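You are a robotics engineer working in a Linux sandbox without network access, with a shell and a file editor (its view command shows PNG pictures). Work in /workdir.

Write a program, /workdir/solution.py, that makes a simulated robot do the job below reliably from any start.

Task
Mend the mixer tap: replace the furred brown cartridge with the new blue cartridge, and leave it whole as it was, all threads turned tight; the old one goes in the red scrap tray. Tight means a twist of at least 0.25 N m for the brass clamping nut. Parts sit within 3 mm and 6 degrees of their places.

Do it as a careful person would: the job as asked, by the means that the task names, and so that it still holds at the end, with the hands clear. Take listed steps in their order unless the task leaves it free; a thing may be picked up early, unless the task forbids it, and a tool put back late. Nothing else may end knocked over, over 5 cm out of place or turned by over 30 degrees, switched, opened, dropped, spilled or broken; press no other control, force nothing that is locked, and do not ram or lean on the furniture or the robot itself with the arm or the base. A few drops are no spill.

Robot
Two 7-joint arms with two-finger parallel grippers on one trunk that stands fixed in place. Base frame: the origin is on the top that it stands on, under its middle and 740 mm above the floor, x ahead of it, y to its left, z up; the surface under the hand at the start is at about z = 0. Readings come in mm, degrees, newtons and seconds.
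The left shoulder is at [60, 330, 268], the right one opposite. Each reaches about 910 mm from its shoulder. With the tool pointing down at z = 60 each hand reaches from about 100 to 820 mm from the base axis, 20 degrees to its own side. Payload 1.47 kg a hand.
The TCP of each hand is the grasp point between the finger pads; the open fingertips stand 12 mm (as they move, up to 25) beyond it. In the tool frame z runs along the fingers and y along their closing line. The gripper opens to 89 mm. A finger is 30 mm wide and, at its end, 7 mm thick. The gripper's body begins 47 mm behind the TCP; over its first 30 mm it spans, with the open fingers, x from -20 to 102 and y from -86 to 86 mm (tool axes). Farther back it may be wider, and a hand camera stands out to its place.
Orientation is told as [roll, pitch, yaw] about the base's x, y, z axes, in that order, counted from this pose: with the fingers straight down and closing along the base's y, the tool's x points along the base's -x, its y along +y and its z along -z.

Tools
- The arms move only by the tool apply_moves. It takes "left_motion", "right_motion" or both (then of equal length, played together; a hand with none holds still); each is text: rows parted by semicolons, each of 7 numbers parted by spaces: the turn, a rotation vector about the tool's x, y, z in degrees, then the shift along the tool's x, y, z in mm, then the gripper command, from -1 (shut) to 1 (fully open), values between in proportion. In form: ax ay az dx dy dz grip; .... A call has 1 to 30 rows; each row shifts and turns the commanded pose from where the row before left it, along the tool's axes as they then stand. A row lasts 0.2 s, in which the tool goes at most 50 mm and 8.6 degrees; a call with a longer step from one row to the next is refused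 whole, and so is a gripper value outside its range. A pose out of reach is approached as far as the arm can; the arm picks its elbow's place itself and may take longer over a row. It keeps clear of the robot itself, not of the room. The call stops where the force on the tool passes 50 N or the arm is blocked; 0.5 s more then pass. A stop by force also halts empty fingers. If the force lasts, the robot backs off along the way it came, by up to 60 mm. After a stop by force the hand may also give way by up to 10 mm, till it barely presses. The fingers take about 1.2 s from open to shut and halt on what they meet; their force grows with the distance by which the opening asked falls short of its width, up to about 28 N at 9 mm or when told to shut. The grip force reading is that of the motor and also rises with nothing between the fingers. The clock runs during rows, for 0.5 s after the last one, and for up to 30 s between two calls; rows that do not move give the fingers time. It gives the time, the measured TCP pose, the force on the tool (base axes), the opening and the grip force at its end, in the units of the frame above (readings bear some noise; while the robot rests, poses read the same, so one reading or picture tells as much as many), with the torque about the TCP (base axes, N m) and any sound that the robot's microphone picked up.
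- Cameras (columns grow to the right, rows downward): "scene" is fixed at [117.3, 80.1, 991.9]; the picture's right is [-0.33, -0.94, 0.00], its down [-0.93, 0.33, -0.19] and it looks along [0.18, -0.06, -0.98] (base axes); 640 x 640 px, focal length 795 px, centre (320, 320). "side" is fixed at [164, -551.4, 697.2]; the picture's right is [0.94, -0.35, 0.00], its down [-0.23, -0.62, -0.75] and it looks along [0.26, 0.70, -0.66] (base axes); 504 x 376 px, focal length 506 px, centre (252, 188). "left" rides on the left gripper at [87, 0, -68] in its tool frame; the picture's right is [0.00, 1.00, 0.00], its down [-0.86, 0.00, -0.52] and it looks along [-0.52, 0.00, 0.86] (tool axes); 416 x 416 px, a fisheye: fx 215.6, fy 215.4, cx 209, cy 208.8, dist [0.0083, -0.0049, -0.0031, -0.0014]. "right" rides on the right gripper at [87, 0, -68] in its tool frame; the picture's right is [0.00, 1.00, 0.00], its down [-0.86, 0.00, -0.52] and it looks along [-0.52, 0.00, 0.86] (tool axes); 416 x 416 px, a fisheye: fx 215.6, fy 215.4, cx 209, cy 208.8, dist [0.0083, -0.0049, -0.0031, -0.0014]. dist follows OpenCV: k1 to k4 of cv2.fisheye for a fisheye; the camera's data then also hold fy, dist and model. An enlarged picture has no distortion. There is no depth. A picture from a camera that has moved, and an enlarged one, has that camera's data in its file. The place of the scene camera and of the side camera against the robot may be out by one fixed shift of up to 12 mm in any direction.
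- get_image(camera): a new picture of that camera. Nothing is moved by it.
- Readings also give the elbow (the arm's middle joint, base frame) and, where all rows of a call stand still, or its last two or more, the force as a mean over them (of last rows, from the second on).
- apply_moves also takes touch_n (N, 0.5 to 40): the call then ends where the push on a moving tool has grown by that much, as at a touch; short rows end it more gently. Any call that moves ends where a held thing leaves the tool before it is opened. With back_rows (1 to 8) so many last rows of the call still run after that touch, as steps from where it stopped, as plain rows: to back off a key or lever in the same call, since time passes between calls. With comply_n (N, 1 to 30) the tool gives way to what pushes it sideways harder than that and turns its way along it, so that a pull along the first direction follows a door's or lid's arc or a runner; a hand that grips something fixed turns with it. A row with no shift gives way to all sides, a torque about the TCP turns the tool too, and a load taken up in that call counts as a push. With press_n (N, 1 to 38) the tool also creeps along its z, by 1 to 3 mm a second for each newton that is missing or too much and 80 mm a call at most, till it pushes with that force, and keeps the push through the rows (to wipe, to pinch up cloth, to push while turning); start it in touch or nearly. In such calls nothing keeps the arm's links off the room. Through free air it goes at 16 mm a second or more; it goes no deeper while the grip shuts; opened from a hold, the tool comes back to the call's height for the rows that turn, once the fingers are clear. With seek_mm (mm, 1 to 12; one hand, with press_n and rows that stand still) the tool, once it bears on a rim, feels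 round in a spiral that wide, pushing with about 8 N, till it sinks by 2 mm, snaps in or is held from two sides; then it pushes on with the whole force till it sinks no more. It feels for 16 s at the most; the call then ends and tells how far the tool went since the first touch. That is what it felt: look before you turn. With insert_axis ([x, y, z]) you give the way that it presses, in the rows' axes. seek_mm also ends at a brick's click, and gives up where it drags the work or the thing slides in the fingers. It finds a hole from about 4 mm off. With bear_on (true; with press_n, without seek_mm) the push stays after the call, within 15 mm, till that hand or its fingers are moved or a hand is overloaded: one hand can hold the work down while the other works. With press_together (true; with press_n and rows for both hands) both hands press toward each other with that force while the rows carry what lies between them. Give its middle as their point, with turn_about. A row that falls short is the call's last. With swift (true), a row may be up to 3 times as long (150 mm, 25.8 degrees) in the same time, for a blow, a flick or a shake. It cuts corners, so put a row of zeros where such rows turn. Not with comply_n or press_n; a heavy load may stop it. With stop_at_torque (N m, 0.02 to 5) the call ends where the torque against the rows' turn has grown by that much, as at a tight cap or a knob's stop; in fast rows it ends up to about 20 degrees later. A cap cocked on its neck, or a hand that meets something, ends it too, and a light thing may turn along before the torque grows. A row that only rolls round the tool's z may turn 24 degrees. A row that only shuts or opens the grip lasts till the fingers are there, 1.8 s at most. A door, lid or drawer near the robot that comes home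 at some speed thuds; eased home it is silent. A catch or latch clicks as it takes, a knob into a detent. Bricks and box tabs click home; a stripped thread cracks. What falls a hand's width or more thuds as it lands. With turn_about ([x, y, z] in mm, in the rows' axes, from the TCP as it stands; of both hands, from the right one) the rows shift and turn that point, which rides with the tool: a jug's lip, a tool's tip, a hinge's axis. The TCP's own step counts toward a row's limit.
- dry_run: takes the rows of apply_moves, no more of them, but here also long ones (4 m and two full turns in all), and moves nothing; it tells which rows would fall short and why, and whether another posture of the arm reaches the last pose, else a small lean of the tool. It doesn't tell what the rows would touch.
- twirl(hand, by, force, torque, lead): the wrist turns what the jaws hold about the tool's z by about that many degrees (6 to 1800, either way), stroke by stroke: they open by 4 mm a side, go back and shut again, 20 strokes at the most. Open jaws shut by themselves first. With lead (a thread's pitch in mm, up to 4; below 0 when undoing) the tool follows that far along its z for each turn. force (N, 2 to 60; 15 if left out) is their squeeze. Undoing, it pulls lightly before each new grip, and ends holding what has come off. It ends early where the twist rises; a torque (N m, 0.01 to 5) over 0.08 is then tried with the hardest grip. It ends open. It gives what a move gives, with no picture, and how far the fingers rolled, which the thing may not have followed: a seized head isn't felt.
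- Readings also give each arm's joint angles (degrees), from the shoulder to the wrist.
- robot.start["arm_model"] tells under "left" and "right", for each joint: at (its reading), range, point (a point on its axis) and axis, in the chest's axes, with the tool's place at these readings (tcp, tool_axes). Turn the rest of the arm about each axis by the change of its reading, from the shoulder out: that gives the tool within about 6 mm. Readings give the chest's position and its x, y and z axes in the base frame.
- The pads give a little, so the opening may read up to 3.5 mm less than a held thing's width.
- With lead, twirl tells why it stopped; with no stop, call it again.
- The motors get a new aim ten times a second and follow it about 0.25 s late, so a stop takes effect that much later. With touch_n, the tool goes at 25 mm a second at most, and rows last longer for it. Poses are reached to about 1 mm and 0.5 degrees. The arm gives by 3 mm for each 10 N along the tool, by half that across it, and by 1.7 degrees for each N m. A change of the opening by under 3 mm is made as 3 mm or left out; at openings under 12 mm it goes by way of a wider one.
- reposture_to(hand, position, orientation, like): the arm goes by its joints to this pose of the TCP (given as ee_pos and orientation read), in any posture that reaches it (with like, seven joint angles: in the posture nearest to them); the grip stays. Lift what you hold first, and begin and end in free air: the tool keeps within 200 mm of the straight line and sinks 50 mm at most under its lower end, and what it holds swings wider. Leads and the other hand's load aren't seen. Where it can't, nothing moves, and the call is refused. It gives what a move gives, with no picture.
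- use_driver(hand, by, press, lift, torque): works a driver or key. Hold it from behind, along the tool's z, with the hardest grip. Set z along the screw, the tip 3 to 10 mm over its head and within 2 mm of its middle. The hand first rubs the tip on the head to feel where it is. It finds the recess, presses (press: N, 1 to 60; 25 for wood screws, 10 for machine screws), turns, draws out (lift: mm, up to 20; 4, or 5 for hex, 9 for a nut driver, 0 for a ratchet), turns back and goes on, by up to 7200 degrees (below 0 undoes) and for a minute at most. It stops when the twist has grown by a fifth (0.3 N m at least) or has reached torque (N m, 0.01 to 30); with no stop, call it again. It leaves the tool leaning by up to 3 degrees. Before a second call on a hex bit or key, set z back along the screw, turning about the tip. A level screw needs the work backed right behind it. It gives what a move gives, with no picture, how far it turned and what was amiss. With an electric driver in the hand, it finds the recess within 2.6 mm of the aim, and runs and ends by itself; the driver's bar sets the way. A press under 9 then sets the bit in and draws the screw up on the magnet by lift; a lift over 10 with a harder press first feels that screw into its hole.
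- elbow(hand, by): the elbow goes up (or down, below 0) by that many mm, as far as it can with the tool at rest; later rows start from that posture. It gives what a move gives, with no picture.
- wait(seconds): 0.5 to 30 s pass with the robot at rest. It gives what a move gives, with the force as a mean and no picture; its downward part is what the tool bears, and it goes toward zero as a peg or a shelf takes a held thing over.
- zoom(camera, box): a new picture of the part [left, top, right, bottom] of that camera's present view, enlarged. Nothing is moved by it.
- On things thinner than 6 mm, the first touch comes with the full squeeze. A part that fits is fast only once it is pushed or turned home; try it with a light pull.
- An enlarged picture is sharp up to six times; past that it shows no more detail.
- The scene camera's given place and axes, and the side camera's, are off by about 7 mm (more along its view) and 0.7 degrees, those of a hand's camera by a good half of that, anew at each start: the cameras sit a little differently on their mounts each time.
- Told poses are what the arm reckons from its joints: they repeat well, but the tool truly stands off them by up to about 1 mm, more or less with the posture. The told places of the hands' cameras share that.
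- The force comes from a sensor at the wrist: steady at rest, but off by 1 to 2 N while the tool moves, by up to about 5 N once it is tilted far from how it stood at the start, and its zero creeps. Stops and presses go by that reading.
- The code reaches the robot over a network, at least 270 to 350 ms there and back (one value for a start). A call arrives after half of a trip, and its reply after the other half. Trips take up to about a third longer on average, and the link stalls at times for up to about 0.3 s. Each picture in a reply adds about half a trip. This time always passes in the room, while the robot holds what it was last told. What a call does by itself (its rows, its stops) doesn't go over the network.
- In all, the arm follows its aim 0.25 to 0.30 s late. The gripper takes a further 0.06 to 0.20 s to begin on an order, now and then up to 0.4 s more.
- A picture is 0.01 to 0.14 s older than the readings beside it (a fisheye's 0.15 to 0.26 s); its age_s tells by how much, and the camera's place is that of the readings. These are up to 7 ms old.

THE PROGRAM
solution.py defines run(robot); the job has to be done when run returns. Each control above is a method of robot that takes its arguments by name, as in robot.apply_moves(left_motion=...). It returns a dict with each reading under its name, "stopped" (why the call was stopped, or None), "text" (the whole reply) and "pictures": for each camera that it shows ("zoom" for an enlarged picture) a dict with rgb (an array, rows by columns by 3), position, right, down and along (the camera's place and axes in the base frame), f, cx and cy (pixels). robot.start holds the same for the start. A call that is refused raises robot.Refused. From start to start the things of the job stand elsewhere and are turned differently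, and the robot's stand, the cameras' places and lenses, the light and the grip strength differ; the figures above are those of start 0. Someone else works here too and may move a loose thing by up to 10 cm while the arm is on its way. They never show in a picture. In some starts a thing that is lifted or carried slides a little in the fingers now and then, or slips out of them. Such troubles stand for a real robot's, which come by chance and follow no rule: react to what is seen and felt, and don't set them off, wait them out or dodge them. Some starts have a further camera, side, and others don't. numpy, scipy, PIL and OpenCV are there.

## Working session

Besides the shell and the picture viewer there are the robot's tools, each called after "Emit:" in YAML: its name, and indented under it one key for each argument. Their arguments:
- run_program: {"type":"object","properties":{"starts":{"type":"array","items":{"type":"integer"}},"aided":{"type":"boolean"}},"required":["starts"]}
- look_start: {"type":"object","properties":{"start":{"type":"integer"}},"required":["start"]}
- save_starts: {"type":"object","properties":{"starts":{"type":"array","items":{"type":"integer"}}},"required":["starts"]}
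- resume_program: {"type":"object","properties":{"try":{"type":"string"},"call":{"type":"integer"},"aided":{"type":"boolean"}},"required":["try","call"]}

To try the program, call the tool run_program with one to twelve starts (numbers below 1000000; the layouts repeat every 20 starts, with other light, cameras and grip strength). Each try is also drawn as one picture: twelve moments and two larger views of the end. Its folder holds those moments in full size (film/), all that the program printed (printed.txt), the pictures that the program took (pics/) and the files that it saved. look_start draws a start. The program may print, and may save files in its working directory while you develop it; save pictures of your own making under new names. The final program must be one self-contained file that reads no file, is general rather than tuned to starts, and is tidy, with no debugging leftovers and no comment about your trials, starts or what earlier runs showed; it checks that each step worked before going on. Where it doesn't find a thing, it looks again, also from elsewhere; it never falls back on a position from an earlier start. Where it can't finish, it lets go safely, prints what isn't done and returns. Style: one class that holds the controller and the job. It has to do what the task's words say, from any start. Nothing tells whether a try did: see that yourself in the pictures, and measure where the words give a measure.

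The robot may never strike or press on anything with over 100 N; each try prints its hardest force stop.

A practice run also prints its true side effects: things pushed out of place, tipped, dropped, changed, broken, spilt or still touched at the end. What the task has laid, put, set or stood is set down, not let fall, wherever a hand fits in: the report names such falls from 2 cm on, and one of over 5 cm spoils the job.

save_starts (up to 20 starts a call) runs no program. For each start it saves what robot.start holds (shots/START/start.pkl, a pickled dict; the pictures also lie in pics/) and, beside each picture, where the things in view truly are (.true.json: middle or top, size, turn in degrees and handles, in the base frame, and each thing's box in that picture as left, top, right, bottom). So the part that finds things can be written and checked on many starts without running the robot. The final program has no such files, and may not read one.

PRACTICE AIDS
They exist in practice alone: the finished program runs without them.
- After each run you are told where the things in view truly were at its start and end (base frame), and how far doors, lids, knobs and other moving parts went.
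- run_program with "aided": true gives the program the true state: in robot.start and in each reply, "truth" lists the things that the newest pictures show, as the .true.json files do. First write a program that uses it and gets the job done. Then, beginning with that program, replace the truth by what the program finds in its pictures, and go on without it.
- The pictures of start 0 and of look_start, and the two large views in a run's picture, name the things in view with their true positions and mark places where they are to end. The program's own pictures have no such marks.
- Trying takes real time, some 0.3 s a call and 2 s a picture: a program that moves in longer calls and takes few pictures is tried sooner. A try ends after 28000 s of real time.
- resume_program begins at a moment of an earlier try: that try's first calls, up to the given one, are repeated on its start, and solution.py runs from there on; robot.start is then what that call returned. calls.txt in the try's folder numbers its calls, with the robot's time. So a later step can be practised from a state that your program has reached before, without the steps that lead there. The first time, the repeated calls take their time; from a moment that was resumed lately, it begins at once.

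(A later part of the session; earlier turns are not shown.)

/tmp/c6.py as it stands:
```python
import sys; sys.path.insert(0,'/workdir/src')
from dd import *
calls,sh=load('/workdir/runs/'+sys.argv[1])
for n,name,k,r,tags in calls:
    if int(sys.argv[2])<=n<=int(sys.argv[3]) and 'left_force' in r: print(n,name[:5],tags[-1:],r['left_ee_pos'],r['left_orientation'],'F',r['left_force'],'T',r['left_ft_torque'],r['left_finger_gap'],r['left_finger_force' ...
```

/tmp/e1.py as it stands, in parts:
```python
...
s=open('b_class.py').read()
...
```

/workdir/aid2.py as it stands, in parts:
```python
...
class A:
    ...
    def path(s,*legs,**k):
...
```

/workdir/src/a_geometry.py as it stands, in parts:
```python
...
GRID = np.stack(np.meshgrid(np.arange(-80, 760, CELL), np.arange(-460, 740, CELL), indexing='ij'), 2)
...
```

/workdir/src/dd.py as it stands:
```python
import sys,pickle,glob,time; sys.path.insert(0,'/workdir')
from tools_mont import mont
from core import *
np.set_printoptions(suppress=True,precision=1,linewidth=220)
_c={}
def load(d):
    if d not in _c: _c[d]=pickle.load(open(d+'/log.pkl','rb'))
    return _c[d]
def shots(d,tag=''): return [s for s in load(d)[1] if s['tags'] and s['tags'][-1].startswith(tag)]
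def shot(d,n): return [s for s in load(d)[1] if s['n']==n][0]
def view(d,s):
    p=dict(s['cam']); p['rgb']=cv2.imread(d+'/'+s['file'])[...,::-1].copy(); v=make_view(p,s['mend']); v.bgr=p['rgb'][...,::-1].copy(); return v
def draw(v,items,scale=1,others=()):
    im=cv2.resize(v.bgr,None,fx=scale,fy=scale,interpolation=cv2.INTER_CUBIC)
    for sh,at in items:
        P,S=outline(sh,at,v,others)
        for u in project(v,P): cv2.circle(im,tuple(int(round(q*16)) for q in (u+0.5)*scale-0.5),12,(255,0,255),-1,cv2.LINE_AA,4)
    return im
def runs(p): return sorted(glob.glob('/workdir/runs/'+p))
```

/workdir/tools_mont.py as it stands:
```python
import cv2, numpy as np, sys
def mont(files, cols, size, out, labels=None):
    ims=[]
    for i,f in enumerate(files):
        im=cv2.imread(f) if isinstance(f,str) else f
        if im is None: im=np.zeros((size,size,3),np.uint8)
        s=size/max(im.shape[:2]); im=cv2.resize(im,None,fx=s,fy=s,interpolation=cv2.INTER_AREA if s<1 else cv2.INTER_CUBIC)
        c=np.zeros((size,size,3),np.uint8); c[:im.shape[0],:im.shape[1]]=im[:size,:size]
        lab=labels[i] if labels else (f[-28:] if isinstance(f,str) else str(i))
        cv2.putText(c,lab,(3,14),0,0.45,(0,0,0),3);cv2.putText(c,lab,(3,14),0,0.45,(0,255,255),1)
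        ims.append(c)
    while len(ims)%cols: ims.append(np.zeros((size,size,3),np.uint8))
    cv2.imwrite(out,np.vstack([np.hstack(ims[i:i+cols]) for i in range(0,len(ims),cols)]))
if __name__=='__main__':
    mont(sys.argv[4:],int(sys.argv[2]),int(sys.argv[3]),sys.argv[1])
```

Emit:
run_program:
  starts: [120,121,122,123,124,125,126,127,128,129,130,131]
  aided: true

```text
start 120: the program ran to its end; ended at 786 s after 426 calls; force stops 0; side effects: none; picture: runs/032_start120/film.png
truly, at the start (base frame, mm): new blue cartridge middle [232.0, -4.0, 49.0], turned 58.0 degrees; yellow limit ring middle [305.0, 135.0, 129.0], turned -90.0 degrees; chrome dome cover middle [305.0, 135.0, 102.0], turned -90.0 degrees; chrome tap lever middle [276.0, 135.0, 152.0], turned -90.0 degrees; black lever cap middle [305.0, 135.0, 169.0], turned -90.0 degrees; red scrap tray top [231.0, -95.0, 14.0], turned 168.0 degrees; tap leaflet middle [605.0, 80.0, 133.0], turned -87.0 degrees; red scrap tray middle [231.0, -95.0, 25.0], turned 168.0 degrees; tap body middle [281.0, 135.0, 52.0], turned -90.0 degrees; tap service board middle [340.0, 135.0, 5.0], turned -90.0 degrees; orange towel middle [342.0, -319.0, 23.0], its own corners [[318.0, -363.0, 3.0], [451.0, -435.0, 11.0], [455.0, -369.0, 25.0], [205.0, -308.0, 3.0]], 26% lying open
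truly, at the end (base frame, mm): new blue cartridge middle [302.0, 134.0, 113.0], turned -92.0 degrees; yellow limit ring middle [303.0, 135.0, 129.0], turned -92.0 degrees; chrome dome cover middle [304.0, 135.0, 102.0], turned -92.0 degrees; chrome tap lever middle [276.0, 135.0, 152.0], turned -91.0 degrees; black lever cap middle [304.0, 135.0, 169.0], turned -90.0 degrees; furred brown cartridge middle [233.0, -94.0, 53.0], turned -75.0 degrees; red scrap tray top [231.0, -95.0, 14.0], turned 168.0 degrees; red scrap tray middle [231.0, -95.0, 25.0], turned 168.0 degrees; tap body middle [281.0, 135.0, 52.0], turned -92.0 degrees; orange towel middle [342.0, -319.0, 23.0], its own corners [[318.0, -363.0, 3.0], [451.0, -435.0, 11.0], [455.0, -369.0, 25.0], [205.0, -308.0, 3.0]], 26% lying open; tap service board middle [340.0, 135.0, 5.0], turned -90.0 degrees
The tap is mended and the old cartridge is in the tray.

start 121: the program ran to its end; ended at 824 s after 459 calls; force stops 0; side effects: none; picture: runs/032_start121/film.png
truly, at the start (base frame, mm): new blue cartridge middle [317.0, 5.0, 49.0], turned -132.0 degrees; yellow limit ring middle [305.0, 135.0, 129.0], turned -90.0 degrees; chrome dome cover middle [305.0, 135.0, 102.0], turned -90.0 degrees; chrome tap lever middle [276.0, 135.0, 152.0], turned -90.0 degrees; black lever cap middle [305.0, 135.0, 169.0], turned -90.0 degrees; red scrap tray top [330.0, -127.0, 14.0], turned -90.0 degrees; red scrap tray middle [330.0, -127.0, 25.0], turned -90.0 degrees; tap body middle [281.0, 135.0, 52.0], turned -90.0 degrees; tap service board middle [340.0, 135.0, 5.0], turned -90.0 degrees; tap leaflet middle [615.0, 181.0, 133.0], turned -90.0 degrees; orange towel middle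 [342.0, -319.0, 23.0], its own corners [[318.0, -363.0, 3.0], [451.0, -435.0, 11.0], [455.0, -369.0, 25.0], [205.0, -308.0, 3.0]], 26% lying open
truly, at the end (base frame, mm): new blue cartridge middle [301.0, 135.0, 113.0], turned -92.0 degrees; yellow limit ring middle [303.0, 134.0, 129.0], turned -93.0 degrees; chrome dome cover middle [303.0, 134.0, 102.0], turned -93.0 degrees; chrome tap lever middle [275.0, 135.0, 152.0], turned -92.0 degrees; black lever cap middle [303.0, 134.0, 169.0], turned -75.0 degrees; furred brown cartridge middle [332.0, -125.0, 53.0], turned -75.0 degrees; red scrap tray top [330.0, -127.0, 14.0], turned -90.0 degrees; red scrap tray middle [330.0, -127.0, 25.0], turned -90.0 degrees; orange towel middle [342.0, -319.0, 23.0], its own corners [[318.0, -363.0, 3.0], [451.0, -435.0, 11.0], [455.0, -369.0, 25.0], [205.0, -308.0, 3.0]], 26% lying open; tap body middle [280.0, 135.0, 52.0], turned -93.0 degrees; tap service board middle [340.0, 135.0, 5.0], turned -90.0 degrees
Trying again: the fingers missed the lever cap.
The tap is mended and the old cartridge is in the tray.

start 122: the program ran to its end; ended at 823 s after 447 calls; force stops 0; side effects: none; picture: runs/032_start122/film.png
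truly, at the start (base frame, mm): new blue cartridge middle [308.0, 26.0, 49.0], turned 30.0 degrees; yellow limit ring middle [305.0, 185.0, 129.0], turned -90.0 degrees; chrome dome cover middle [305.0, 185.0, 102.0], turned -90.0 degrees; chrome tap lever middle [276.0, 185.0, 152.0], turned -90.0 degrees; black lever cap middle [305.0, 185.0, 169.0], turned -90.0 degrees; red scrap tray top [181.0, -19.0, 12.0], turned -62.0 degrees; teal work t-shirt middle [361.0, 644.0, 46.0], its own corners (two of the hem, then the upper outer ends) [[404.0, 742.0, 2.0], [385.0, 710.0, 1.0], [321.0, 741.0, 31.0], [335.0, 740.0, 4.0]], the middle of its top edge [339.0, 585.0, 79.0], 12% lying open; tap leaflet middle [598.0, 186.0, 133.0], turned -90.0 degrees; tap body middle [281.0, 185.0, 52.0], turned -90.0 degrees; tap service board middle [340.0, 185.0, 5.0], turned -90.0 degrees; red scrap tray middle [179.0, -19.0, 23.0], turned -62.0 degrees
truly, at the end (base frame, mm): new blue cartridge middle [302.0, 184.0, 113.0], turned -92.0 degrees; yellow limit ring middle [304.0, 184.0, 129.0], turned -91.0 degrees; chrome dome cover middle [304.0, 184.0, 102.0], turned -91.0 degrees; chrome tap lever middle [275.0, 185.0, 152.0], turned -92.0 degrees; black lever cap middle [304.0, 184.0, 169.0], turned -90.0 degrees; furred brown cartridge middle [172.0, -18.0, 50.0], turned -80.0 degrees; red scrap tray top [180.0, -19.0, 12.0], turned -63.0 degrees; red scrap tray middle [178.0, -19.0, 23.0], turned -63.0 degrees; tap body middle [280.0, 185.0, 52.0], turned -92.0 degrees; tap service board middle [340.0, 185.0, 5.0], turned -90.0 degrees; orange towel middle [342.0, -269.0, 23.0], its own corners [[318.0, -313.0, 3.0], [451.0, -385.0, 11.0], [455.0, -319.0, 25.0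], [205.0, -258.0, 3.0]], 26% lying open
The tap is mended and the old cartridge is in the tray.

start 123: the program ran to its end; ended at 841 s after 464 calls; force stops 0; side effects: none; picture: runs/032_start123/film.png
truly, at the start (base frame, mm): new blue cartridge middle [245.0, -106.0, 49.0], turned 60.0 degrees; yellow limit ring middle [255.0, 85.0, 129.0], turned -90.0 degrees; chrome dome cover middle [255.0, 85.0, 102.0], turned -90.0 degrees; chrome tap lever middle [226.0, 85.0, 152.0], turned -90.0 degrees; black lever cap middle [255.0, 85.0, 169.0], turned -90.0 degrees; red scrap tray top [121.0, -68.0, 11.0], turned 75.0 degrees; tap body middle [231.0, 85.0, 52.0], turned -90.0 degrees; tap leaflet middle [549.0, 64.0, 133.0], turned -92.0 degrees; tap service board middle [290.0, 85.0, 5.0], turned -90.0 degrees; red scrap tray middle [119.0, -68.0, 22.0], turned 75.0 degrees
truly, at the end (base frame, mm): new blue cartridge middle [251.0, 84.0, 113.0], turned -92.0 degrees; yellow limit ring middle [252.0, 84.0, 129.0], turned -90.0 degrees; chrome dome cover middle [253.0, 84.0, 102.0], turned -90.0 degrees; chrome tap lever middle [225.0, 85.0, 152.0], turned -93.0 degrees; black lever cap middle [253.0, 84.0, 169.0], turned -92.0 degrees; furred brown cartridge middle [113.0, -68.0, 49.0], turned -84.0 degrees; red scrap tray top [119.0, -68.0, 11.0], turned 75.0 degrees; red scrap tray middle [118.0, -68.0, 21.0], turned 75.0 degrees; tap body middle [230.0, 84.0, 52.0], turned -91.0 degrees; tap service board middle [290.0, 85.0, 5.0], turned -90.0 degrees; orange towel middle [292.0, -369.0, 23.0], its own corners [[268.0, -413.0, 3.0], [401.0, -485.0, 11.0], [405.0, -419.0, 25.0], [155.0, -358.0, 3.0]], 26% lying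 open
The tap is mended and the old cartridge is in the tray.

start 124: the program ran to its end; ended at 777 s after 415 calls; force stops 0; side effects: none; picture: runs/032_start124/film.png
truly, at the start (base frame, mm): new blue cartridge middle [182.0, 6.0, 39.0], turned -13.0 degrees; yellow limit ring middle [305.0, 135.0, 129.0], turned -90.0 degrees; chrome dome cover middle [305.0, 135.0, 102.0], turned -90.0 degrees; chrome tap lever middle [276.0, 135.0, 152.0], turned -90.0 degrees; black lever cap middle [305.0, 135.0, 169.0], turned -90.0 degrees; red scrap tray top [312.0, -99.0, 14.0], turned 180.0 degrees; red scrap tray middle [312.0, -99.0, 25.0], turned 180.0 degrees; tap body middle [281.0, 135.0, 52.0], turned -90.0 degrees; tap service board middle [340.0, 135.0, 5.0], turned -90.0 degrees; orange towel middle [342.0, -320.0, 23.0], its own corners [[318.0, -364.0, 3.0], [451.0, -435.0, 11.0], [455.0, -369.0, 25.0], [205.0, -308.0, 3.0]], 26% lying open
truly, at the end (base frame, mm): new blue cartridge middle [304.0, 135.0, 113.0], turned -91.0 degrees; yellow limit ring middle [305.0, 135.0, 129.0], turned -90.0 degrees; chrome dome cover middle [305.0, 135.0, 102.0], turned -90.0 degrees; chrome tap lever middle [277.0, 135.0, 152.0], turned -90.0 degrees; black lever cap middle [305.0, 135.0, 169.0], turned -91.0 degrees; furred brown cartridge middle [314.0, -97.0, 53.0], turned -75.0 degrees; red scrap tray top [312.0, -99.0, 14.0], turned 180.0 degrees; red scrap tray middle [312.0, -99.0, 25.0], turned 180.0 degrees; tap body middle [282.0, 135.0, 52.0], turned -90.0 degrees; orange towel middle [342.0, -320.0, 23.0], its own corners [[318.0, -364.0, 3.0], [451.0, -435.0, 11.0], [455.0, -369.0, 25.0], [205.0, -308.0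, 3.0]], 26% lying open; tap service board middle [340.0, 135.0, 5.0], turned -90.0 degrees; tap leaflet middle [609.0, 151.0, 133.0], turned -92.0 degrees
The tap is mended and the old cartridge is in the tray.

start 125: the program ran to its end; ended at 833 s after 450 calls; force stops 0; side effects: none; picture: runs/032_start125/film.png
truly, at the start (base frame, mm): new blue cartridge middle [328.0, 78.0, 49.0], turned 58.0 degrees; yellow limit ring middle [305.0, 185.0, 129.0], turned -90.0 degrees; chrome dome cover middle [305.0, 185.0, 102.0], turned -90.0 degrees; chrome tap lever middle [276.0, 185.0, 152.0], turned -90.0 degrees; black lever cap middle [305.0, 185.0, 169.0], turned -90.0 degrees; red scrap tray top [191.0, -11.0, 13.0], turned 166.0 degrees; tap body middle [281.0, 185.0, 52.0], turned -90.0 degrees; tap leaflet middle [612.0, 169.0, 133.0], turned -90.0 degrees; teal work t-shirt middle [361.0, 644.0, 46.0], its own corners (two of the hem, then the upper outer ends) [[404.0, 742.0, 2.0], [385.0, 710.0, 1.0], [321.0, 741.0, 31.0], [335.0, 740.0, 4.0]], the middle of its top edge [339.0, 585.0, 79.0], 12% lying open; tap service board middle [340.0, 185.0, 5.0], turned -90.0 degrees; red scrap tray middle [190.0, -11.0, 24.0], turned 166.0 degrees
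truly, at the end (base frame, mm): new blue cartridge middle [302.0, 184.0, 113.0], turned -94.0 degrees; yellow limit ring middle [303.0, 184.0, 129.0], turned -93.0 degrees; chrome dome cover middle [304.0, 185.0, 102.0], turned -93.0 degrees; chrome tap lever middle [275.0, 186.0, 152.0], turned -92.0 degrees; black lever cap middle [304.0, 185.0, 169.0], turned -99.0 degrees; furred brown cartridge middle [182.0, -9.0, 51.0], turned -80.0 degrees; red scrap tray top [190.0, -10.0, 13.0], turned 166.0 degrees; red scrap tray middle [189.0, -10.0, 24.0], turned 166.0 degrees; tap body middle [280.0, 186.0, 52.0], turned -93.0 degrees; tap service board middle [341.0, 185.0, 5.0], turned -90.0 degrees; orange towel middle [342.0, -269.0, 23.0], its own corners [[318.0, -313.0, 3.0], [451.0, -385.0, 11.0], [455.0, -319.0, 25.0], [205.0, -258.0, 3.0]], 26% lying open
The tap is mended and the old cartridge is in the tray.

start 126: the program ran to its end; ended at 816 s after 455 calls; force stops 0; side effects: none; picture: runs/032_start126/film.png
truly, at the start (base frame, mm): new blue cartridge middle [204.0, 34.0, 49.0], turned -83.0 degrees; yellow limit ring middle [305.0, 135.0, 129.0], turned -90.0 degrees; chrome dome cover middle [305.0, 135.0, 102.0], turned -90.0 degrees; chrome tap lever middle [276.0, 135.0, 152.0], turned -90.0 degrees; black lever cap middle [305.0, 135.0, 169.0], turned -90.0 degrees; red scrap tray top [330.0, -127.0, 14.0], turned -90.0 degrees; tap body middle [281.0, 135.0, 52.0], turned -90.0 degrees; red scrap tray middle [330.0, -127.0, 25.0], turned -90.0 degrees; tap service board middle [340.0, 135.0, 5.0], turned -90.0 degrees; tap leaflet middle [607.0, 130.0, 133.0], turned -93.0 degrees; teal work t-shirt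 middle [361.0, 594.0, 46.0], its own corners (two of the hem, then the upper outer ends) [[404.0, 692.0, 2.0], [385.0, 660.0, 1.0], [321.0, 690.0, 31.0], [336.0, 690.0, 4.0]], the middle of its top edge [339.0, 535.0, 79.0], 12% lying open
truly, at the end (base frame, mm): new blue cartridge middle [303.0, 135.0, 113.0], turned -91.0 degrees; yellow limit ring middle [304.0, 135.0, 129.0], turned -85.0 degrees; chrome dome cover middle [305.0, 135.0, 102.0], turned -88.0 degrees; chrome tap lever middle [277.0, 135.0, 152.0], turned -90.0 degrees; black lever cap middle [305.0, 135.0, 169.0], turned -87.0 degrees; furred brown cartridge middle [332.0, -125.0, 53.0], turned -76.0 degrees; red scrap tray top [330.0, -127.0, 14.0], turned -90.0 degrees; red scrap tray middle [330.0, -127.0, 25.0], turned -90.0 degrees; orange towel middle [342.0, -320.0, 23.0], its own corners [[318.0, -364.0, 3.0], [451.0, -435.0, 11.0], [455.0, -369.0, 25.0], [205.0, -308.0, 3.0]], 26% lying open; tap body middle [282.0, 135.0, 52.0], turned -90.0 degrees; tap service board middle [340.0, 135.0, 5.0], turned -90.0 degrees; tap leaflet middle [607.0, 130.0, 133.0], turned -93.0 degrees
Trying again: the fingers missed the limit ring.
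The tap is mended and the old cartridge is in the tray.

start 127: the program ran to its end; ended at 900 s after 476 calls; force stops 0; side effects: none; picture: runs/032_start127/film.png
truly, at the start (base frame, mm): new blue cartridge middle [278.0, -66.0, 49.0], turned -102.0 degrees; yellow limit ring middle [255.0, 85.0, 129.0], turned -90.0 degrees; chrome dome cover middle [255.0, 85.0, 102.0], turned -90.0 degrees; chrome tap lever middle [226.0, 85.0, 152.0], turned -90.0 degrees; black lever cap middle [255.0, 85.0, 169.0], turned -90.0 degrees; red scrap tray top [174.0, -88.0, 14.0], turned -33.0 degrees; tap leaflet middle [562.0, 137.0, 133.0], turned -91.0 degrees; tap body middle [231.0, 85.0, 52.0], turned -90.0 degrees; tap service board middle [290.0, 85.0, 5.0], turned -90.0 degrees; teal work t-shirt middle [311.0, 544.0, 46.0], its own corners (two of the hem, then the upper outer ends) [[354.0, 642.0, 2.0], [335.0, 610.0, 1.0], [271.0, 641.0, 31.0], [285.0, 640.0, 4.0]], the middle of its top edge [289.0, 485.0, 79.0], 12% lying open; red scrap tray middle [174.0, -88.0, 25.0], turned -33.0 degrees
truly, at the end (base frame, mm): new blue cartridge middle [253.0, 84.0, 113.0], turned -90.0 degrees; yellow limit ring middle [255.0, 85.0, 129.0], turned -89.0 degrees; chrome dome cover middle [255.0, 85.0, 102.0], turned -91.0 degrees; chrome tap lever middle [226.0, 84.0, 152.0], turned -90.0 degrees; black lever cap middle [255.0, 85.0, 169.0], turned -84.0 degrees; furred brown cartridge middle [175.0, -88.0, 53.0], turned -62.0 degrees; red scrap tray top [174.0, -88.0, 14.0], turned -33.0 degrees; red scrap tray middle [174.0, -88.0, 25.0], turned -33.0 degrees; tap body middle [231.0, 85.0, 52.0], turned -90.0 degrees; tap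 service board middle [290.0, 85.0, 5.0], turned -90.0 degrees; orange towel middle [292.0, -369.0, 23.0], its own corners [[268.0, -413.0, 3.0], [401.0, -485.0, 11.0], [405.0, -419.0, 25.0], [155.0, -358.0, 3.0]], 26% lying open
Trying again: the fingers missed the clamping nut.
Trying again: the clamping nut sits badly in the fingers.
The tap is mended and the old cartridge is in the tray.

start 128: the program ran to its end; ended at 863 s after 457 calls; force stops 0; side effects: none; picture: runs/032_start128/film.png
truly, at the start (base frame, mm): new blue cartridge middle [313.0, 71.0, 49.0], turned 96.0 degrees; yellow limit ring middle [305.0, 185.0, 129.0], turned -90.0 degrees; chrome dome cover middle [305.0, 185.0, 102.0], turned -90.0 degrees; chrome tap lever middle [276.0, 185.0, 152.0], turned -90.0 degrees; black lever cap middle [305.0, 185.0, 169.0], turned -90.0 degrees; red scrap tray top [330.0, -77.0, 14.0], turned -90.0 degrees; red scrap tray middle [330.0, -77.0, 25.0], turned -90.0 degrees; teal work t-shirt middle [361.0, 644.0, 46.0], its own corners (two of the hem, then the upper outer ends) [[404.0, 742.0, 2.0], [385.0, 710.0, 1.0], [321.0, 741.0, 31.0], [335.0, 740.0, 4.0]], the middle of its top edge [339.0, 585.0, 79.0], 12% lying open; tap body middle [281.0, 185.0, 52.0], turned -90.0 degrees; tap leaflet middle [605.0, 175.0, 133.0], turned -90.0 degrees; tap service board middle [340.0, 185.0, 5.0], turned -90.0 degrees
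truly, at the end (base frame, mm): new blue cartridge middle [304.0, 185.0, 113.0], turned -90.0 degrees; yellow limit ring middle [305.0, 185.0, 129.0], turned -91.0 degrees; chrome dome cover middle [305.0, 185.0, 102.0], turned -90.0 degrees; chrome tap lever middle [277.0, 185.0, 152.0], turned -89.0 degrees; black lever cap middle [305.0, 185.0, 169.0], turned -95.0 degrees; furred brown cartridge middle [331.0, -76.0, 53.0], turned -76.0 degrees; red scrap tray top [330.0, -77.0, 14.0], turned -90.0 degrees; red scrap tray middle [330.0, -77.0, 25.0], turned -90.0 degrees; orange towel middle [342.0, -269.0, 23.0], its own corners [[318.0, -313.0, 3.0], [451.0, -385.0, 11.0], [455.0, -319.0, 25.0], [205.0, -258.0, 3.0]], 26% lying open; tap body middle [282.0, 185.0, 52.0], turned -90.0 degrees; tap service board middle [340.0, 185.0, 5.0], turned -90.0 degrees; tap leaflet middle [605.0, 175.0, 133.0], turned -90.0 degrees
Trying again: the fingers missed the clamping nut.
The tap is mended and the old cartridge is in the tray.

start 129: the program ran to its end; ended at 760 s after 422 calls; force stops 0; side effects: none; picture: runs/032_start129/film.png
truly, at the start (base frame, mm): new blue cartridge middle [202.0, -35.0, 49.0], turned 48.0 degrees; yellow limit ring middle [305.0, 135.0, 129.0], turned -90.0 degrees; chrome dome cover middle [305.0, 135.0, 102.0], turned -90.0 degrees; chrome tap lever middle [276.0, 135.0, 152.0], turned -90.0 degrees; black lever cap middle [305.0, 135.0, 169.0], turned -90.0 degrees; red scrap tray top [330.0, -127.0, 14.0], turned -90.0 degrees; tap leaflet middle [597.0, 104.0, 133.0], turned -91.0 degrees; red scrap tray middle [330.0, -127.0, 25.0], turned -90.0 degrees; tap body middle [281.0, 135.0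, 52.0], turned -90.0 degrees; tap service board middle [340.0, 135.0, 5.0], turned -90.0 degrees; orange towel middle [342.0, -320.0, 23.0], its own corners [[318.0, -364.0, 3.0], [451.0, -435.0, 11.0], [455.0, -369.0, 25.0], [205.0, -308.0, 3.0]], 26% lying open
truly, at the end (base frame, mm): new blue cartridge middle [304.0, 135.0, 113.0], turned -90.0 degrees; yellow limit ring middle [305.0, 136.0, 129.0], turned -90.0 degrees; chrome dome cover middle [305.0, 136.0, 102.0], turned -89.0 degrees; chrome tap lever middle [277.0, 136.0, 152.0], turned -91.0 degrees; black lever cap middle [305.0, 136.0, 169.0], turned -87.0 degrees; furred brown cartridge middle [331.0, -125.0, 53.0], turned -75.0 degrees; red scrap tray top [330.0, -127.0, 14.0], turned -90.0 degrees; red scrap tray middle [330.0, -127.0, 25.0], turned -90.0 degrees; orange towel middle [342.0, -320.0, 23.0], its own corners [[318.0, -364.0, 3.0], [451.0, -435.0, 11.0], [455.0, -369.0, 25.0], [205.0, -308.0, 3.0]], 26% lying open; tap body middle [282.0, 136.0, 52.0], turned -90.0 degrees; tap service board middle [340.0, 135.0, 5.0], turned -90.0 degrees; tap leaflet middle [597.0, 104.0, 133.0], turned -91.0 degrees
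The tap is mended and the old cartridge is in the tray.

start 130: the program ran to its end; ended at 1208 s after 682 calls; force stops 2, the hardest at 64 N; side effects: none; picture: runs/032_start130/film.png
truly, at the start (base frame, mm): new blue cartridge middle [292.0, 13.0, 49.0], turned 122.0 degrees; yellow limit ring middle [305.0, 135.0, 129.0], turned -90.0 degrees; chrome dome cover middle [305.0, 135.0, 102.0], turned -90.0 degrees; chrome tap lever middle [276.0, 135.0, 152.0], turned -90.0 degrees; black lever cap middle [305.0, 135.0, 169.0], turned -90.0 degrees; red scrap tray top [330.0, -127.0, 14.0], turned -90.0 degrees; tap body middle [281.0, 135.0, 52.0], turned -90.0 degrees; red scrap tray middle [330.0, -127.0, 25.0], turned -90.0 degrees; tap service board middle [340.0, 135.0, 5.0], turned -90.0 degrees; tap leaflet middle [603.0, 107.0, 133.0], turned -90.0 degrees
truly, at the end (base frame, mm): new blue cartridge middle [303.0, 135.0, 113.0], turned -91.0 degrees; yellow limit ring middle [304.0, 134.0, 129.0], turned -90.0 degrees; chrome dome cover middle [305.0, 135.0, 102.0], turned -101.0 degrees; chrome tap lever middle [276.0, 136.0, 152.0], turned -91.0 degrees; black lever cap middle [305.0, 135.0, 169.0], turned -92.0 degrees; furred brown cartridge middle [331.0, -127.0, 53.0], turned -75.0 degrees; red scrap tray top [330.0, -127.0, 14.0], turned -90.0 degrees; red scrap tray middle [330.0, -127.0, 25.0], turned -90.0 degrees; orange towel middle [342.0, -320.0, 23.0], its own corners [[318.0, -364.0, 3.0], [451.0, -435.0, 11.0], [455.0, -369.0, 25.0], [205.0, -308.0, 3.0]], 26% lying open; tap body middle [282.0, 135.0, 52.0], turned -91.0 degrees; tap service board middle [340.0, 135.0, 5.0], turned -90.0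 degrees
Trying again: the fingers missed the dome cover.
Trying again: the fingers missed the dome cover.
Trying again: the hand met something on its way down.
Trying again: the fingers missed the dome cover.
The tap is mended and the old cartridge is in the tray.

start 131: the program ran to its end; ended at 789 s after 435 calls; force stops 0; side effects: none; picture: runs/032_start131/film.png
truly, at the start (base frame, mm): new blue cartridge middle [258.0, 25.0, 49.0], turned -117.0 degrees; yellow limit ring middle [305.0, 135.0, 129.0], turned -90.0 degrees; chrome dome cover middle [305.0, 135.0, 102.0], turned -90.0 degrees; chrome tap lever middle [276.0, 135.0, 152.0], turned -90.0 degrees; black lever cap middle [305.0, 135.0, 169.0], turned -90.0 degrees; red scrap tray top [330.0, -127.0, 14.0], turned -90.0 degrees; tap body middle [281.0, 135.0, 52.0], turned -90.0 degrees; tap leaflet middle [599.0, 165.0, 133.0], turned -90.0 degrees; tap service board middle [340.0, 135.0, 5.0], turned -90.0 degrees; red scrap tray middle [330.0, -127.0, 25.0], turned -90.0 degrees
truly, at the end (base frame, mm): new blue cartridge middle [301.0, 134.0, 113.0], turned -92.0 degrees; yellow limit ring middle [303.0, 134.0, 129.0], turned -92.0 degrees; chrome dome cover middle [303.0, 134.0, 102.0], turned -92.0 degrees; chrome tap lever middle [275.0, 136.0, 152.0], turned -93.0 degrees; black lever cap middle [303.0, 134.0, 169.0], turned -99.0 degrees; furred brown cartridge middle [332.0, -127.0, 53.0], turned -75.0 degrees; red scrap tray top [330.0, -127.0, 14.0], turned -90.0 degrees; red scrap tray middle [330.0, -127.0, 25.0], turned -90.0 degrees; orange towel middle [342.0, -319.0, 23.0], its own corners [[318.0, -363.0, 3.0], [451.0, -435.0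, 11.0], [455.0, -369.0, 25.0], [205.0, -308.0, 3.0]], 26% lying open; tap body middle [280.0, 135.0, 52.0], turned -92.0 degrees; tap service board middle [340.0, 135.0, 5.0], turned -90.0 degrees; tap leaflet middle [599.0, 165.0, 133.0], turned -90.0 degrees
The tap is mended and the old cartridge is in the tray.
```

```bash
cd /workdir; grep -h calibrate runs/032_*/log.txt | cut -c1-110; awk '/put_on dome/{f=1} /put_on ring/{f=0} f' runs/032_start130/log.txt | cut -c1-215
```

```text
  35    calibrate  [-1.7 -3.  -7.2] [305.2 135.3  -0.4] yaw 179.8 | true [281.0, 135.0, 52.0] -90.0 (3.7s)
  35    calibrate  [ 0.   0.3 -0.2] [304.6 135.4  -0. ] yaw 179.5 | true [281.0, 135.0, 52.0] -90.0 (3.8s)
  50    calibrate  [-1.  -1.3  7.9] [305.2 184.4  -0. ] yaw 180.0 | true [281.0, 185.0, 52.0] -90.0 (5.4s)
  50    calibrate  [ 2.7 -1.1  5. ] [254.8  83.1  -0.1] yaw -178.8 | true [231.0, 85.0, 52.0] -90.0 (5.4s)
  35    calibrate  [ 3.2 -3.1 -5.2] [305.2 135.4   0.1] yaw -179.3 | true [281.0, 135.0, 52.0] -90.0 (3.7s)
  35    calibrate  [-0.1 -1.2 -5.6] [305.6 185.2  -0.3] yaw -179.9 | true [281.0, 185.0, 52.0] -90.0 (3.7s)
  50    calibrate  [-2.3  0.3 -1. ] [305.1 134.5  -0.4] yaw 179.7 | true [281.0, 135.0, 52.0] -90.0 (5.3s)
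  50    calibrate  [-0.4  0.3  4.3] [254.4  84.6  -0.2] yaw -180.0 | true [231.0, 85.0, 52.0] -90.0 (5.7s)
  50    calibrate  [ 2.6  1.1 -6. ] [304.6 184.8  -0.1] yaw 179.9 | true [281.0, 185.0, 52.0] -90.0 (5.3s)
  35    calibrate  [-1.6  2.4 -1.1] [304.4 136.5   0.4] yaw -179.7 | true [281.0, 135.0, 52.0] -90.0 (3.8s)
  50    calibrate  [ 2.9 -0.1 -3.7] [305.  135.3  -0.4] yaw -180.0 | true [281.0, 135.0, 52.0] -90.0 (5.4s)
  35    calibrate  [ 0.2 -1.  -6.5] [304.4 135.6  -0.3] yaw 179.2 | true [281.0, 135.0, 52.0] -90.0 (3.8s)
 314    put_on dome t 575.6
 321      examine dome spot [188.8  34. ] w 0.32 at [180.7  33.6  25.2] tilt 14 | ERR [-0.3  0.6 -0.8] yaw 0 truetilt 14 age 0 (1.9s)
 321      search dome t 584.7
 329        examine dome spot [184.  32.] w 0.36 at [180.7  33.3  25.9] tilt 14 | ERR [-0.3  0.3 -0.1] yaw 0 truetilt 14 age 0 (2.0s)
 332        examine dome spot [264.  24.] w 0.00 NONE true [181.0, 33.0, 26.0] 14 (0.8s)
 335        examine dome spot [282. -18.] w 0.00 NONE true [181.0, 33.0, 26.0] 14 (0.8s)
 342        examine dome spot [174. -12.] w 0.34 at [180.7  33.8  25.5] tilt 14 | ERR [-0.3  0.8 -0.5] yaw 0 truetilt 14 age 0 (2.8s)
 353        examine dome spot [402. 192.] w 0.16 at [484.4 195.9  31.2] tilt 177 | ERR [303.4 162.9   5.2] yaw 0 truetilt 14 age 0 (4.5s)
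 363        examine dome spot [256. 138.] w 0.52 at [305.1 136.9  37.7] tilt 8 | ERR [124.1 103.9  11.7] yaw 0 truetilt 14 age 0 (2.5s)
 364      choose_grip dome plain False width 55 stance [316.2 135.3  54.4  14.5  57.1  16.1] lean (1.6536805334771356, array([ 0. , 58.4])) (1.5s)
 368    . {'touch_n': 5} [345.6, 134.0, 72.6] [14.6, 57.2, 16.4] F [1.0, -1.9, -1.2] Tz -0.22 gap 70.9  
 369    . {'touch_n': 5} [316.3, 134.8, 54.4] [14.6, 57.2, 16.3] F [0.9, -2.0, -1.3] Tz -0.23 gap 70.9  
 372    !! put_on dome LookupError('the fingers missed the dome cover')
 372    get_ready  t 665.7
 374    put_on dome t 671.5
 382      examine dome spot [305.1 136.9] w 0.31 at [308.9 138.   56.2] tilt 86 | ERR [127.9 105.   30.2] yaw 0 truetilt 14 age 0 (2.0s)
 382      search dome t 680.6
 389        examine dome spot [276.  34.] w 0.00 NONE true [181.0, 33.0, 26.0] 14 (0.8s)
 395        examine dome spot [180.  36.] w 0.36 at [180.7  33.2  26.2] tilt 14 | ERR [-0.3  0.2  0.2] yaw 0 truetilt 14 age 0 (1.9s)
 403        examine dome spot [408. 192.] w 0.14 at [470.9 221.5  30.9] tilt 178 | ERR [289.9 188.5   4.9] yaw 0 truetilt 14 age 0 (4.5s)
 408        examine dome spot [274. -16.] w 0.00 NONE true [181.0, 33.0, 26.0] 14 (0.8s)
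 413        examine dome spot [254.  32.] w 0.00 NONE true [181.0, 33.0, 26.0] 14 (0.9s)
 422        examine dome spot [422. 234.] w 0.18 at [466.4 209.3  52.8] tilt 172 | ERR [285.4 176.3  26.8] yaw 0 truetilt 14 age 0 (2.4s)
 429        examine dome spot [258. 138.] w 0.42 at [305.7 134.2  42.5] tilt 7 | ERR [124.7 101.2  16.5] yaw 0 truetilt 14 age 0 (2.7s)
 430      choose_grip dome plain False width 55 stance [316.9 137.3  50.3 -13.8  60.5  -1.4] lean (1.7324710013299713, array([ 0. , 63.6])) (1.6s)
 434    . {'touch_n': 5} [346.2, 145.2, 67.3] [-13.4, 60.5, -1.1] F [1.3, -1.3, -1.1] Tz -0.18 gap 70.5  
 435    . {'touch_n': 5} [316.3, 137.6, 50.8] [-13.3, 60.4, -1.1] F [1.3, -1.3, -0.3] Tz -0.21 gap 70.9  
 438    !! put_on dome LookupError('the fingers missed the dome cover')
 438    get_ready  t 775.2
 440    put_on dome t 780.3
 447      examine dome spot [305.7 134.2] w 0.42 at [304.7 135.5  50.5] tilt 178 | ERR [123.7 102.5  24.5] yaw 0 truetilt 14 age 0 (1.5s)
 448      choose_grip dome plain False width 55 stance [315.5 134.5  54.6  -4.3  68.8  -9.9] lean (6.729671350778249, array([  0., -25.])) (1.3s)
 452    . {'touch_n': 5} [348.6, 128.3, 92.1] [-5.6, 66.3, -11.0] F [0.9, -2.1, -1.3] Tz -0.25 gap 70.9 the arm was blocked (hand on something o 
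 452    !! put_on dome LookupError('the hand met something on its way down')
 452    get_ready  t 802.6
 454    put_on dome t 807.6
 456        measure_tap  w 0.62 [305.2 135.4  -0.4] yaw 179.4 | true [281.0, 135.0, 52.0] -91.0 (0.3s)
 458      find_on_tap dome w 0.22 NONE (1.2s)
 458      search dome t 814.0
 464        examine dome spot [276.  34.] w 0.00 NONE true [181.0, 33.0, 26.0] 14 (0.8s)
 470        examine dome spot [180.  36.] w 0.36 at [180.8  33.3  25.8] tilt 14 | ERR [-0.2  0.3 -0.2] yaw 0 truetilt 14 age 0 (2.0s)
 472        !! examine dome LookupError('the arm fell short')
 479        examine dome spot [408. 192.] w 0.21 at [453.1 207.2  30.6] tilt 0 | ERR [272.1 174.2   4.6] yaw 0 truetilt 14 age 0 (3.4s)
 489        examine dome spot [276.  78.] w 0.33 at [324.8 145.2  42.1] tilt 0 | ERR [143.8 112.2  16.1] yaw 0 truetilt 14 age 0 (3.7s)
 498        examine dome spot [548. 236.] w 0.20 at [554.8 231.8  38.7] tilt 94 | ERR [373.8 198.8  12.7] yaw 0 truetilt 14 age 0 (2.0s)
 501        examine dome spot [526. 196.] w 0.00 NONE true [181.0, 33.0, 26.0] 14 (0.8s)
 503        . {} [588.6, 236.3, 144.1] [-3.2, 0.9, 10.5] F [-3.7, 0.1, 0.6] Tz -0.04 gap 89.2 the force on the tool passed its limit a 
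 503        !! examine dome LookupError('the hand met something on its way')
 505        . {} [596.0, 229.4, 145.1] [-3.3, 1.8, 9.9] F [-5.3, 1.2, 3.0] Tz -0.06 gap 87.6 the force on the tool passed its limit a 
 505        !! examine dome LookupError('the hand met something on its way')
 507          measure_tap  w 0.64 [304.5 135.6  -0.4] yaw 179.7 | true [281.0, 135.0, 52.0] -91.0 (0.4s)
 509        find_on_tap dome w 0.22 NONE (1.3s)
 517        examine dome spot [438. 200.] w 0.15 at [455.5 200.8  38. ] tilt 89 | ERR [274.5 167.8  12. ] yaw 0 truetilt 14 age 0 (2.6s)
 526        examine dome spot [560.  18.] w 0.21 at [554.9  59.5  34.5] tilt 9 | ERR [373.9  26.5   8.5] yaw 0 truetilt 14 age 0 (2.8s)
 536        examine dome spot [386. 204.] w 0.14 at [466.9 219.3  53.6] tilt 178 | ERR [285.9 186.3  27.6] yaw 0 truetilt 14 age 0 (4.3s)
 542        examine dome spot [548. 294.] w 0.22 at [555.8 295.   38.5] tilt 94 | ERR [374.8 262.   12.5] yaw 0 truetilt 14 age 0 (2.1s)
 543      choose_grip dome plain True width 55 stance [176.5  33.3  43.1   3.8 -13.6 -15.7] (0.0s)
 546    . {'touch_n': 5} [169.3, 32.4, 78.1] [3.7, -13.2, -15.5] F [-0.7, -1.1, -0.6] Tz 0.07 gap 70.9  
 547    . {'touch_n': 5} [169.2, 32.4, 78.1] [3.7, -13.2, -15.5] F [-0.6, -0.9, -0.5] Tz 0.07 gap 70.9  ['left hand out of reach, approached as far as the arm can: row 1 (row 1: joint 1, 2 at its end (1 is at the sh
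 549    !! put_on dome LookupError('the fingers missed the dome cover')
 549    get_ready  t 963.2
 551    put_on dome t 970.1
 555      examine dome spot [180.8  33.3] w 0.00 NONE true [131.0, 83.0, 20.0] 0 (1.0s)
 555      search dome t 974.7
 563        examine dome spot [124.  80.] w 0.40 at [131.6  83.7  20.2] tilt 0 | ERR [0.6 0.7 0.2] yaw 0 truetilt 0 age 0 (1.9s)
 564      choose_grip dome plain True width 55 stance [131.7  83.8  38.   -0.5   0.1   1.7] (0.0s)
 566    . {'touch_n': 5} [131.9, 83.5, 73.7] [-0.4, 0.2, 1.9] F [-0.2, -1.3, -1.0] Tz 0.03 gap 70.9  
 567    . {'touch_n': 5} [131.7, 83.4, 38.0] [-0.4, 0.2, 1.9] F [-0.3, -1.3, -0.9] Tz 0.03 gap 70.9  
 569      enter dome t 1003.4
 572        measure_grasp dome True w 0.50 rel [  0.3   1.1 -39.1] tilt 0.4 yaw -180 at [305.6 136.5 211.5] tilt 0 | ERR [0.6 0.5 0.5] yaw 0 truetilt 0 age 0 (0.4s)
 573        measure_tap dome w 0.63 [304.9 135.8  -0.4] yaw 179.4 | true [281.0, 135.0, 52.0] -91.0 (0.4s)
 576      . {'touch_n': 4} [304.5, 134.7, 147.7] [-0.3, -0.4, -0.4] F [-0.3, -0.8, -1.4] Tz 0.03 gap 54.0 the force on the tool changed by as much 
 577      . {'press_n': 7, 'comply_n': 2} [304.8, 134.8, 131.6] [-0.3, -0.4, -0.4] F [-0.2, -1.4, -1.3] Tz 0.03 gap 54.0  
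 578      . {'touch_n': 4} [304.7, 134.9, 122.0] [-0.3, -0.4, -0.4] F [-0.5, -0.5, -0.4] Tz 0.03 gap 54.0 the force on the tool changed by as much 
 579    . {'press_n': 24} [305.1, 135.4, 120.0] [0.1, -0.2, -0.7] F [-9.2, 9.2, 23.2] Tz 0.1 gap 54.0  ['heard: snap']
 584          measure_tap  w 0.69 [304.9 135.4  -0.4] yaw 179.4 | true [281.0, 135.0, 52.0] -91.0 (0.3s)
 584        find_on_tap dome w 0.54 rel [-0.7  0.1 81.5] at [305.6 135.3 101.6] tilt 0 | ERR [ 0.6  0.3 -0.4] yaw 0 truetilt 0 age 0 (0.5s)
 584      misfit dome -0.5 true [82.0, 123.0] (0.5s)
```

```bash
cd /workdir; awk '/put_on nut/{f=1} /screw_tight/{f=0} f' runs/032_start127/log.txt | cut -c1-215 | head -50
```

```text
 243    put_on nut t 434.0
 250      examine nut spot [373.8  83.9] w 0.68 at [374.3  83.5  24.6] tilt 0 | ERR [-0.7 -0.5 -0.4] yaw 0 truetilt 0 age 0 (3.2s)
 251      choose_grip nut plain True width 42.5 stance [374.3  83.5  40.3   0.    0.   71.3] (0.0s)
 253    . {'touch_n': 5} [373.8, 83.2, 75.1] [0.0, -0.2, 71.3] F [0.2, -0.1, -0.3] Tz 0.01 gap 58.0  
 254    . {'touch_n': 5} [373.9, 82.9, 40.1] [0.0, -0.1, 71.3] F [0.1, -0.3, -0.7] Tz 0.01 gap 58.0  
 257    !! put_on nut LookupError('the fingers missed the clamping nut')
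 257    get_ready  t 460.5
 259    put_on nut t 465.6
 262      examine nut spot [374.3  83.5] w 0.00 NONE true [353.0, 39.0, 25.0] 0 (1.3s)
 262      search nut t 468.9
 270        examine nut spot [348.  46.] w 0.68 at [352.1  37.8  24.5] tilt 0 | ERR [-0.9 -1.2 -0.5] yaw -0 truetilt 0 age 0 (3.1s)
 271      choose_grip nut plain True width 42.5 stance [352.1  37.8  40.3   0.    0.    0.7] (0.0s)
 273    . {'touch_n': 5} [352.2, 38.2, 75.7] [-0.1, -0.1, 0.8] F [0.1, -0.2, -0.3] Tz 0.02 gap 57.6  
 274    . {'touch_n': 5} [352.3, 38.0, 40.9] [-0.1, -0.1, 0.9] F [0.2, 0.0, -0.8] Tz 0.01 gap 57.6  
 276      enter nut t 497.8
 280        measure_grasp nut True w 0.58 rel [  2.7  -0.7 -49.4] tilt 0.8 yaw -120 at [253.   81.  186.4] tilt 1 | ERR [ 0.  -1.   0.4] yaw -5 truetilt 0 age 0 (0.4s)
 280      !! enter nut LookupError('the clamping nut sits badly in the fingers')
 280    !! put_on nut LookupError('the clamping nut sits badly in the fingers')
 280    set_down nut t 509.1
 281      landing nut [374.7  86.8  59.4   0.7  -0.2 257.1] (0.0s)
 285      measure_grasp nut True w 0.56 rel [  3.   -1.1 -49.9] tilt 0.8 yaw -120 at [372.9  83.9 118.9] tilt 0 | ERR [-1.1 -1.1 -0.1] yaw -5 truetilt 1 age 0 (0.5s)
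 286      landing nut [375.2  87.   59.9   0.7  -0.2 257.1] (0.0s)
 288    . {'touch_n': 5} [375.1, 87.5, 79.5] [0.6, -0.2, -102.9] F [0.2, 0.0, -1.3] Tz 0.02 gap 41.9  
 289    . {'touch_n': 3} [376.1, 87.2, 59.9] [0.6, -0.1, -102.9] F [-0.2, 0.5, -0.5] Tz 0.01 gap 41.9 the force on the tool changed by as much 
 291    get_ready  t 526.9
 293    put_on nut t 535.8
 300      examine nut spot [374.9  84.3] w 0.68 at [375.5  84.7  24.6] tilt 0 | ERR [-0.5 -0.3 -0.4] yaw -0 truetilt 0 age 0 (3.3s)
 301      choose_grip nut plain True width 42.5 stance [375.5  84.7  40.3   0.    0.   21.8] (0.0s)
 303    . {'touch_n': 5} [375.1, 84.5, 74.9] [0.0, 0.0, 21.6] F [0.2, -0.2, -0.6] Tz 0.01 gap 58.0  
 304    . {'touch_n': 5} [375.2, 84.3, 40.0] [0.0, 0.0, 21.6] F [0.2, 0.0, -0.9] Tz 0.01 gap 58.0  
 306      enter nut t 568.8
 309        measure_grasp nut True w 0.64 rel [  1.6  -0.4 -35.3] tilt 0.3 yaw 120 at [253.   82.2 199.9] tilt 0 | ERR [-0.  -0.8 -0.1] yaw 0 truetilt 0 age 0 (0.5s)
 310        measure_tap nut w 0.55 [254.3  85.   -0.2] yaw -179.8 | true [231.0, 85.0, 52.0] -90.0 (0.3s)
 313      . {'touch_n': 4} [255.4, 86.2, 147.8] [0.4, 0.3, -102.8] F [-0.3, -0.4, -0.2] Tz 0.02 gap 42.5 the force on the tool changed by as much 
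 314      . {'press_n': 7, 'comply_n': 2} [255.5, 85.9, 147.7] [0.5, 0.1, -102.9] F [-0.7, 0.2, 5.2] Tz 0.02 gap 42.5  
 317      . {'touch_n': 4} [255.1, 85.8, 125.6] [0.0, -0.1, -102.9] F [-0.2, -0.1, -0.4] Tz 0.0 gap 42.5 the force on the tool changed by as much 
```

```bash
cd /workdir; grep -v '  \. ' runs/032_start130/log.txt | awk '/take_off dome/{f=1} /take_off nut/{f=0} f' | cut -c1-200; python /tmp/c6.py 032_start130 496 506 | cut -c1-200; python - <<'E'
import sys; sys.path.insert(0,'/workdir/src')
from dd import *
d='/workdir/runs/032_start130'
m=np.load(d+'/maps.npz'); g=m['ground']; b=m['board']
im=cv2.applyColorMap(np.clip(g*0.9,0,255).astype(np.uint8),cv2.COLORMAP_JET); im[b]=(im[b]*0.5+127).astype(np.uint8)
im=im[::-1,::-1]
xs=GRID[b]; print(xs.min(0),xs.max(0))
ss=shots(d,'survey'); ims=[cv2.imread(d+'/'+s['file']) for s in ss]
e=[s for s in shots(d,'examine-dome')][:2]
ims2=[cv2.imread(d+'/'+s['file']) for s in e]
top=np.hstack(ims); bot=np.hstack(ims2+[cv2.resize(im,(416,416))])
cv2.imwrite('/workdir/v/a.png',np.vstack([top,bot]))
E
```

```text
 122    take_off dome t 206.4
 125        measure_tap  w 0.72 [304.9 135.6  -0.4] yaw -179.9 | true [281.0, 135.0, 52.0] -90.0 (0.3s)
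 125      find_on_tap dome w 0.57 rel [ 0.5 -0.1 82. ] at [304.8 135.7 102.1] tilt 1 | ERR [-0.2  0.7  0.1] yaw 0 truetilt 0 age 0 (0.4s)
 126      choose_grip dome plain True width 55 stance [305.2 135.6 119.9   0.1   1.    0.1] (0.0s)
 130      set_down dome t 220.4
 131        landing dome [188.   34.   48.4   0.   -0.    0. ] (0.0s)
 135        measure_grasp dome True w 0.52 rel [  0.2   0.4 -38.5] tilt 0.6 yaw -180 at [187.7  34.6 125.5] tilt 0 | ERR [ 0.7  0.6 -0.5] yaw 0 truetilt 1 age 0 (0.4s)
 136        landing dome [188.2  33.6  48.5   0.    0.6   0. ] (0.0s)
497 apply ['examine-dome'] [543.4, 240.8, 137.7] [-0.2, 0.2, 90.1] F [-1.8, -1.9, 1.0] T [0.17, -0.13, -0.01] 88.8 0.1  []
500 apply ['examine-dome'] [525.7, 196.4, 129.8] [0.0, 0.2, 15.1] F [-0.3, -1.0, -0.8] T [0.14, -0.02, 0.02] 88.8 0.0  []
503 apply ['examine-dome'] [588.6, 236.3, 144.1] [-3.2, 0.9, 10.5] F [-3.7, 0.1, 0.6] T [0.09, -0.06, -0.04] 89.2 0.1 d pose is now the measured one []
505 apply ['examine-dome'] [596.0, 229.4, 145.1] [-3.3, 1.8, 9.9] F [-5.3, 1.2, 3.0] T [0.11, -0.06, -0.06] 87.6 0.0 d pose is now the measured one []
506 apply ['find_on_tap-dome'] [304.5, 133.5, 224.2] [0.2, -0.4, -0.2] F [-0.3, -1.0, -0.8] T [0.15, -0.03, 0.03] 88.8 0.0  []
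[ -54. -236.] [748. 712.]
```

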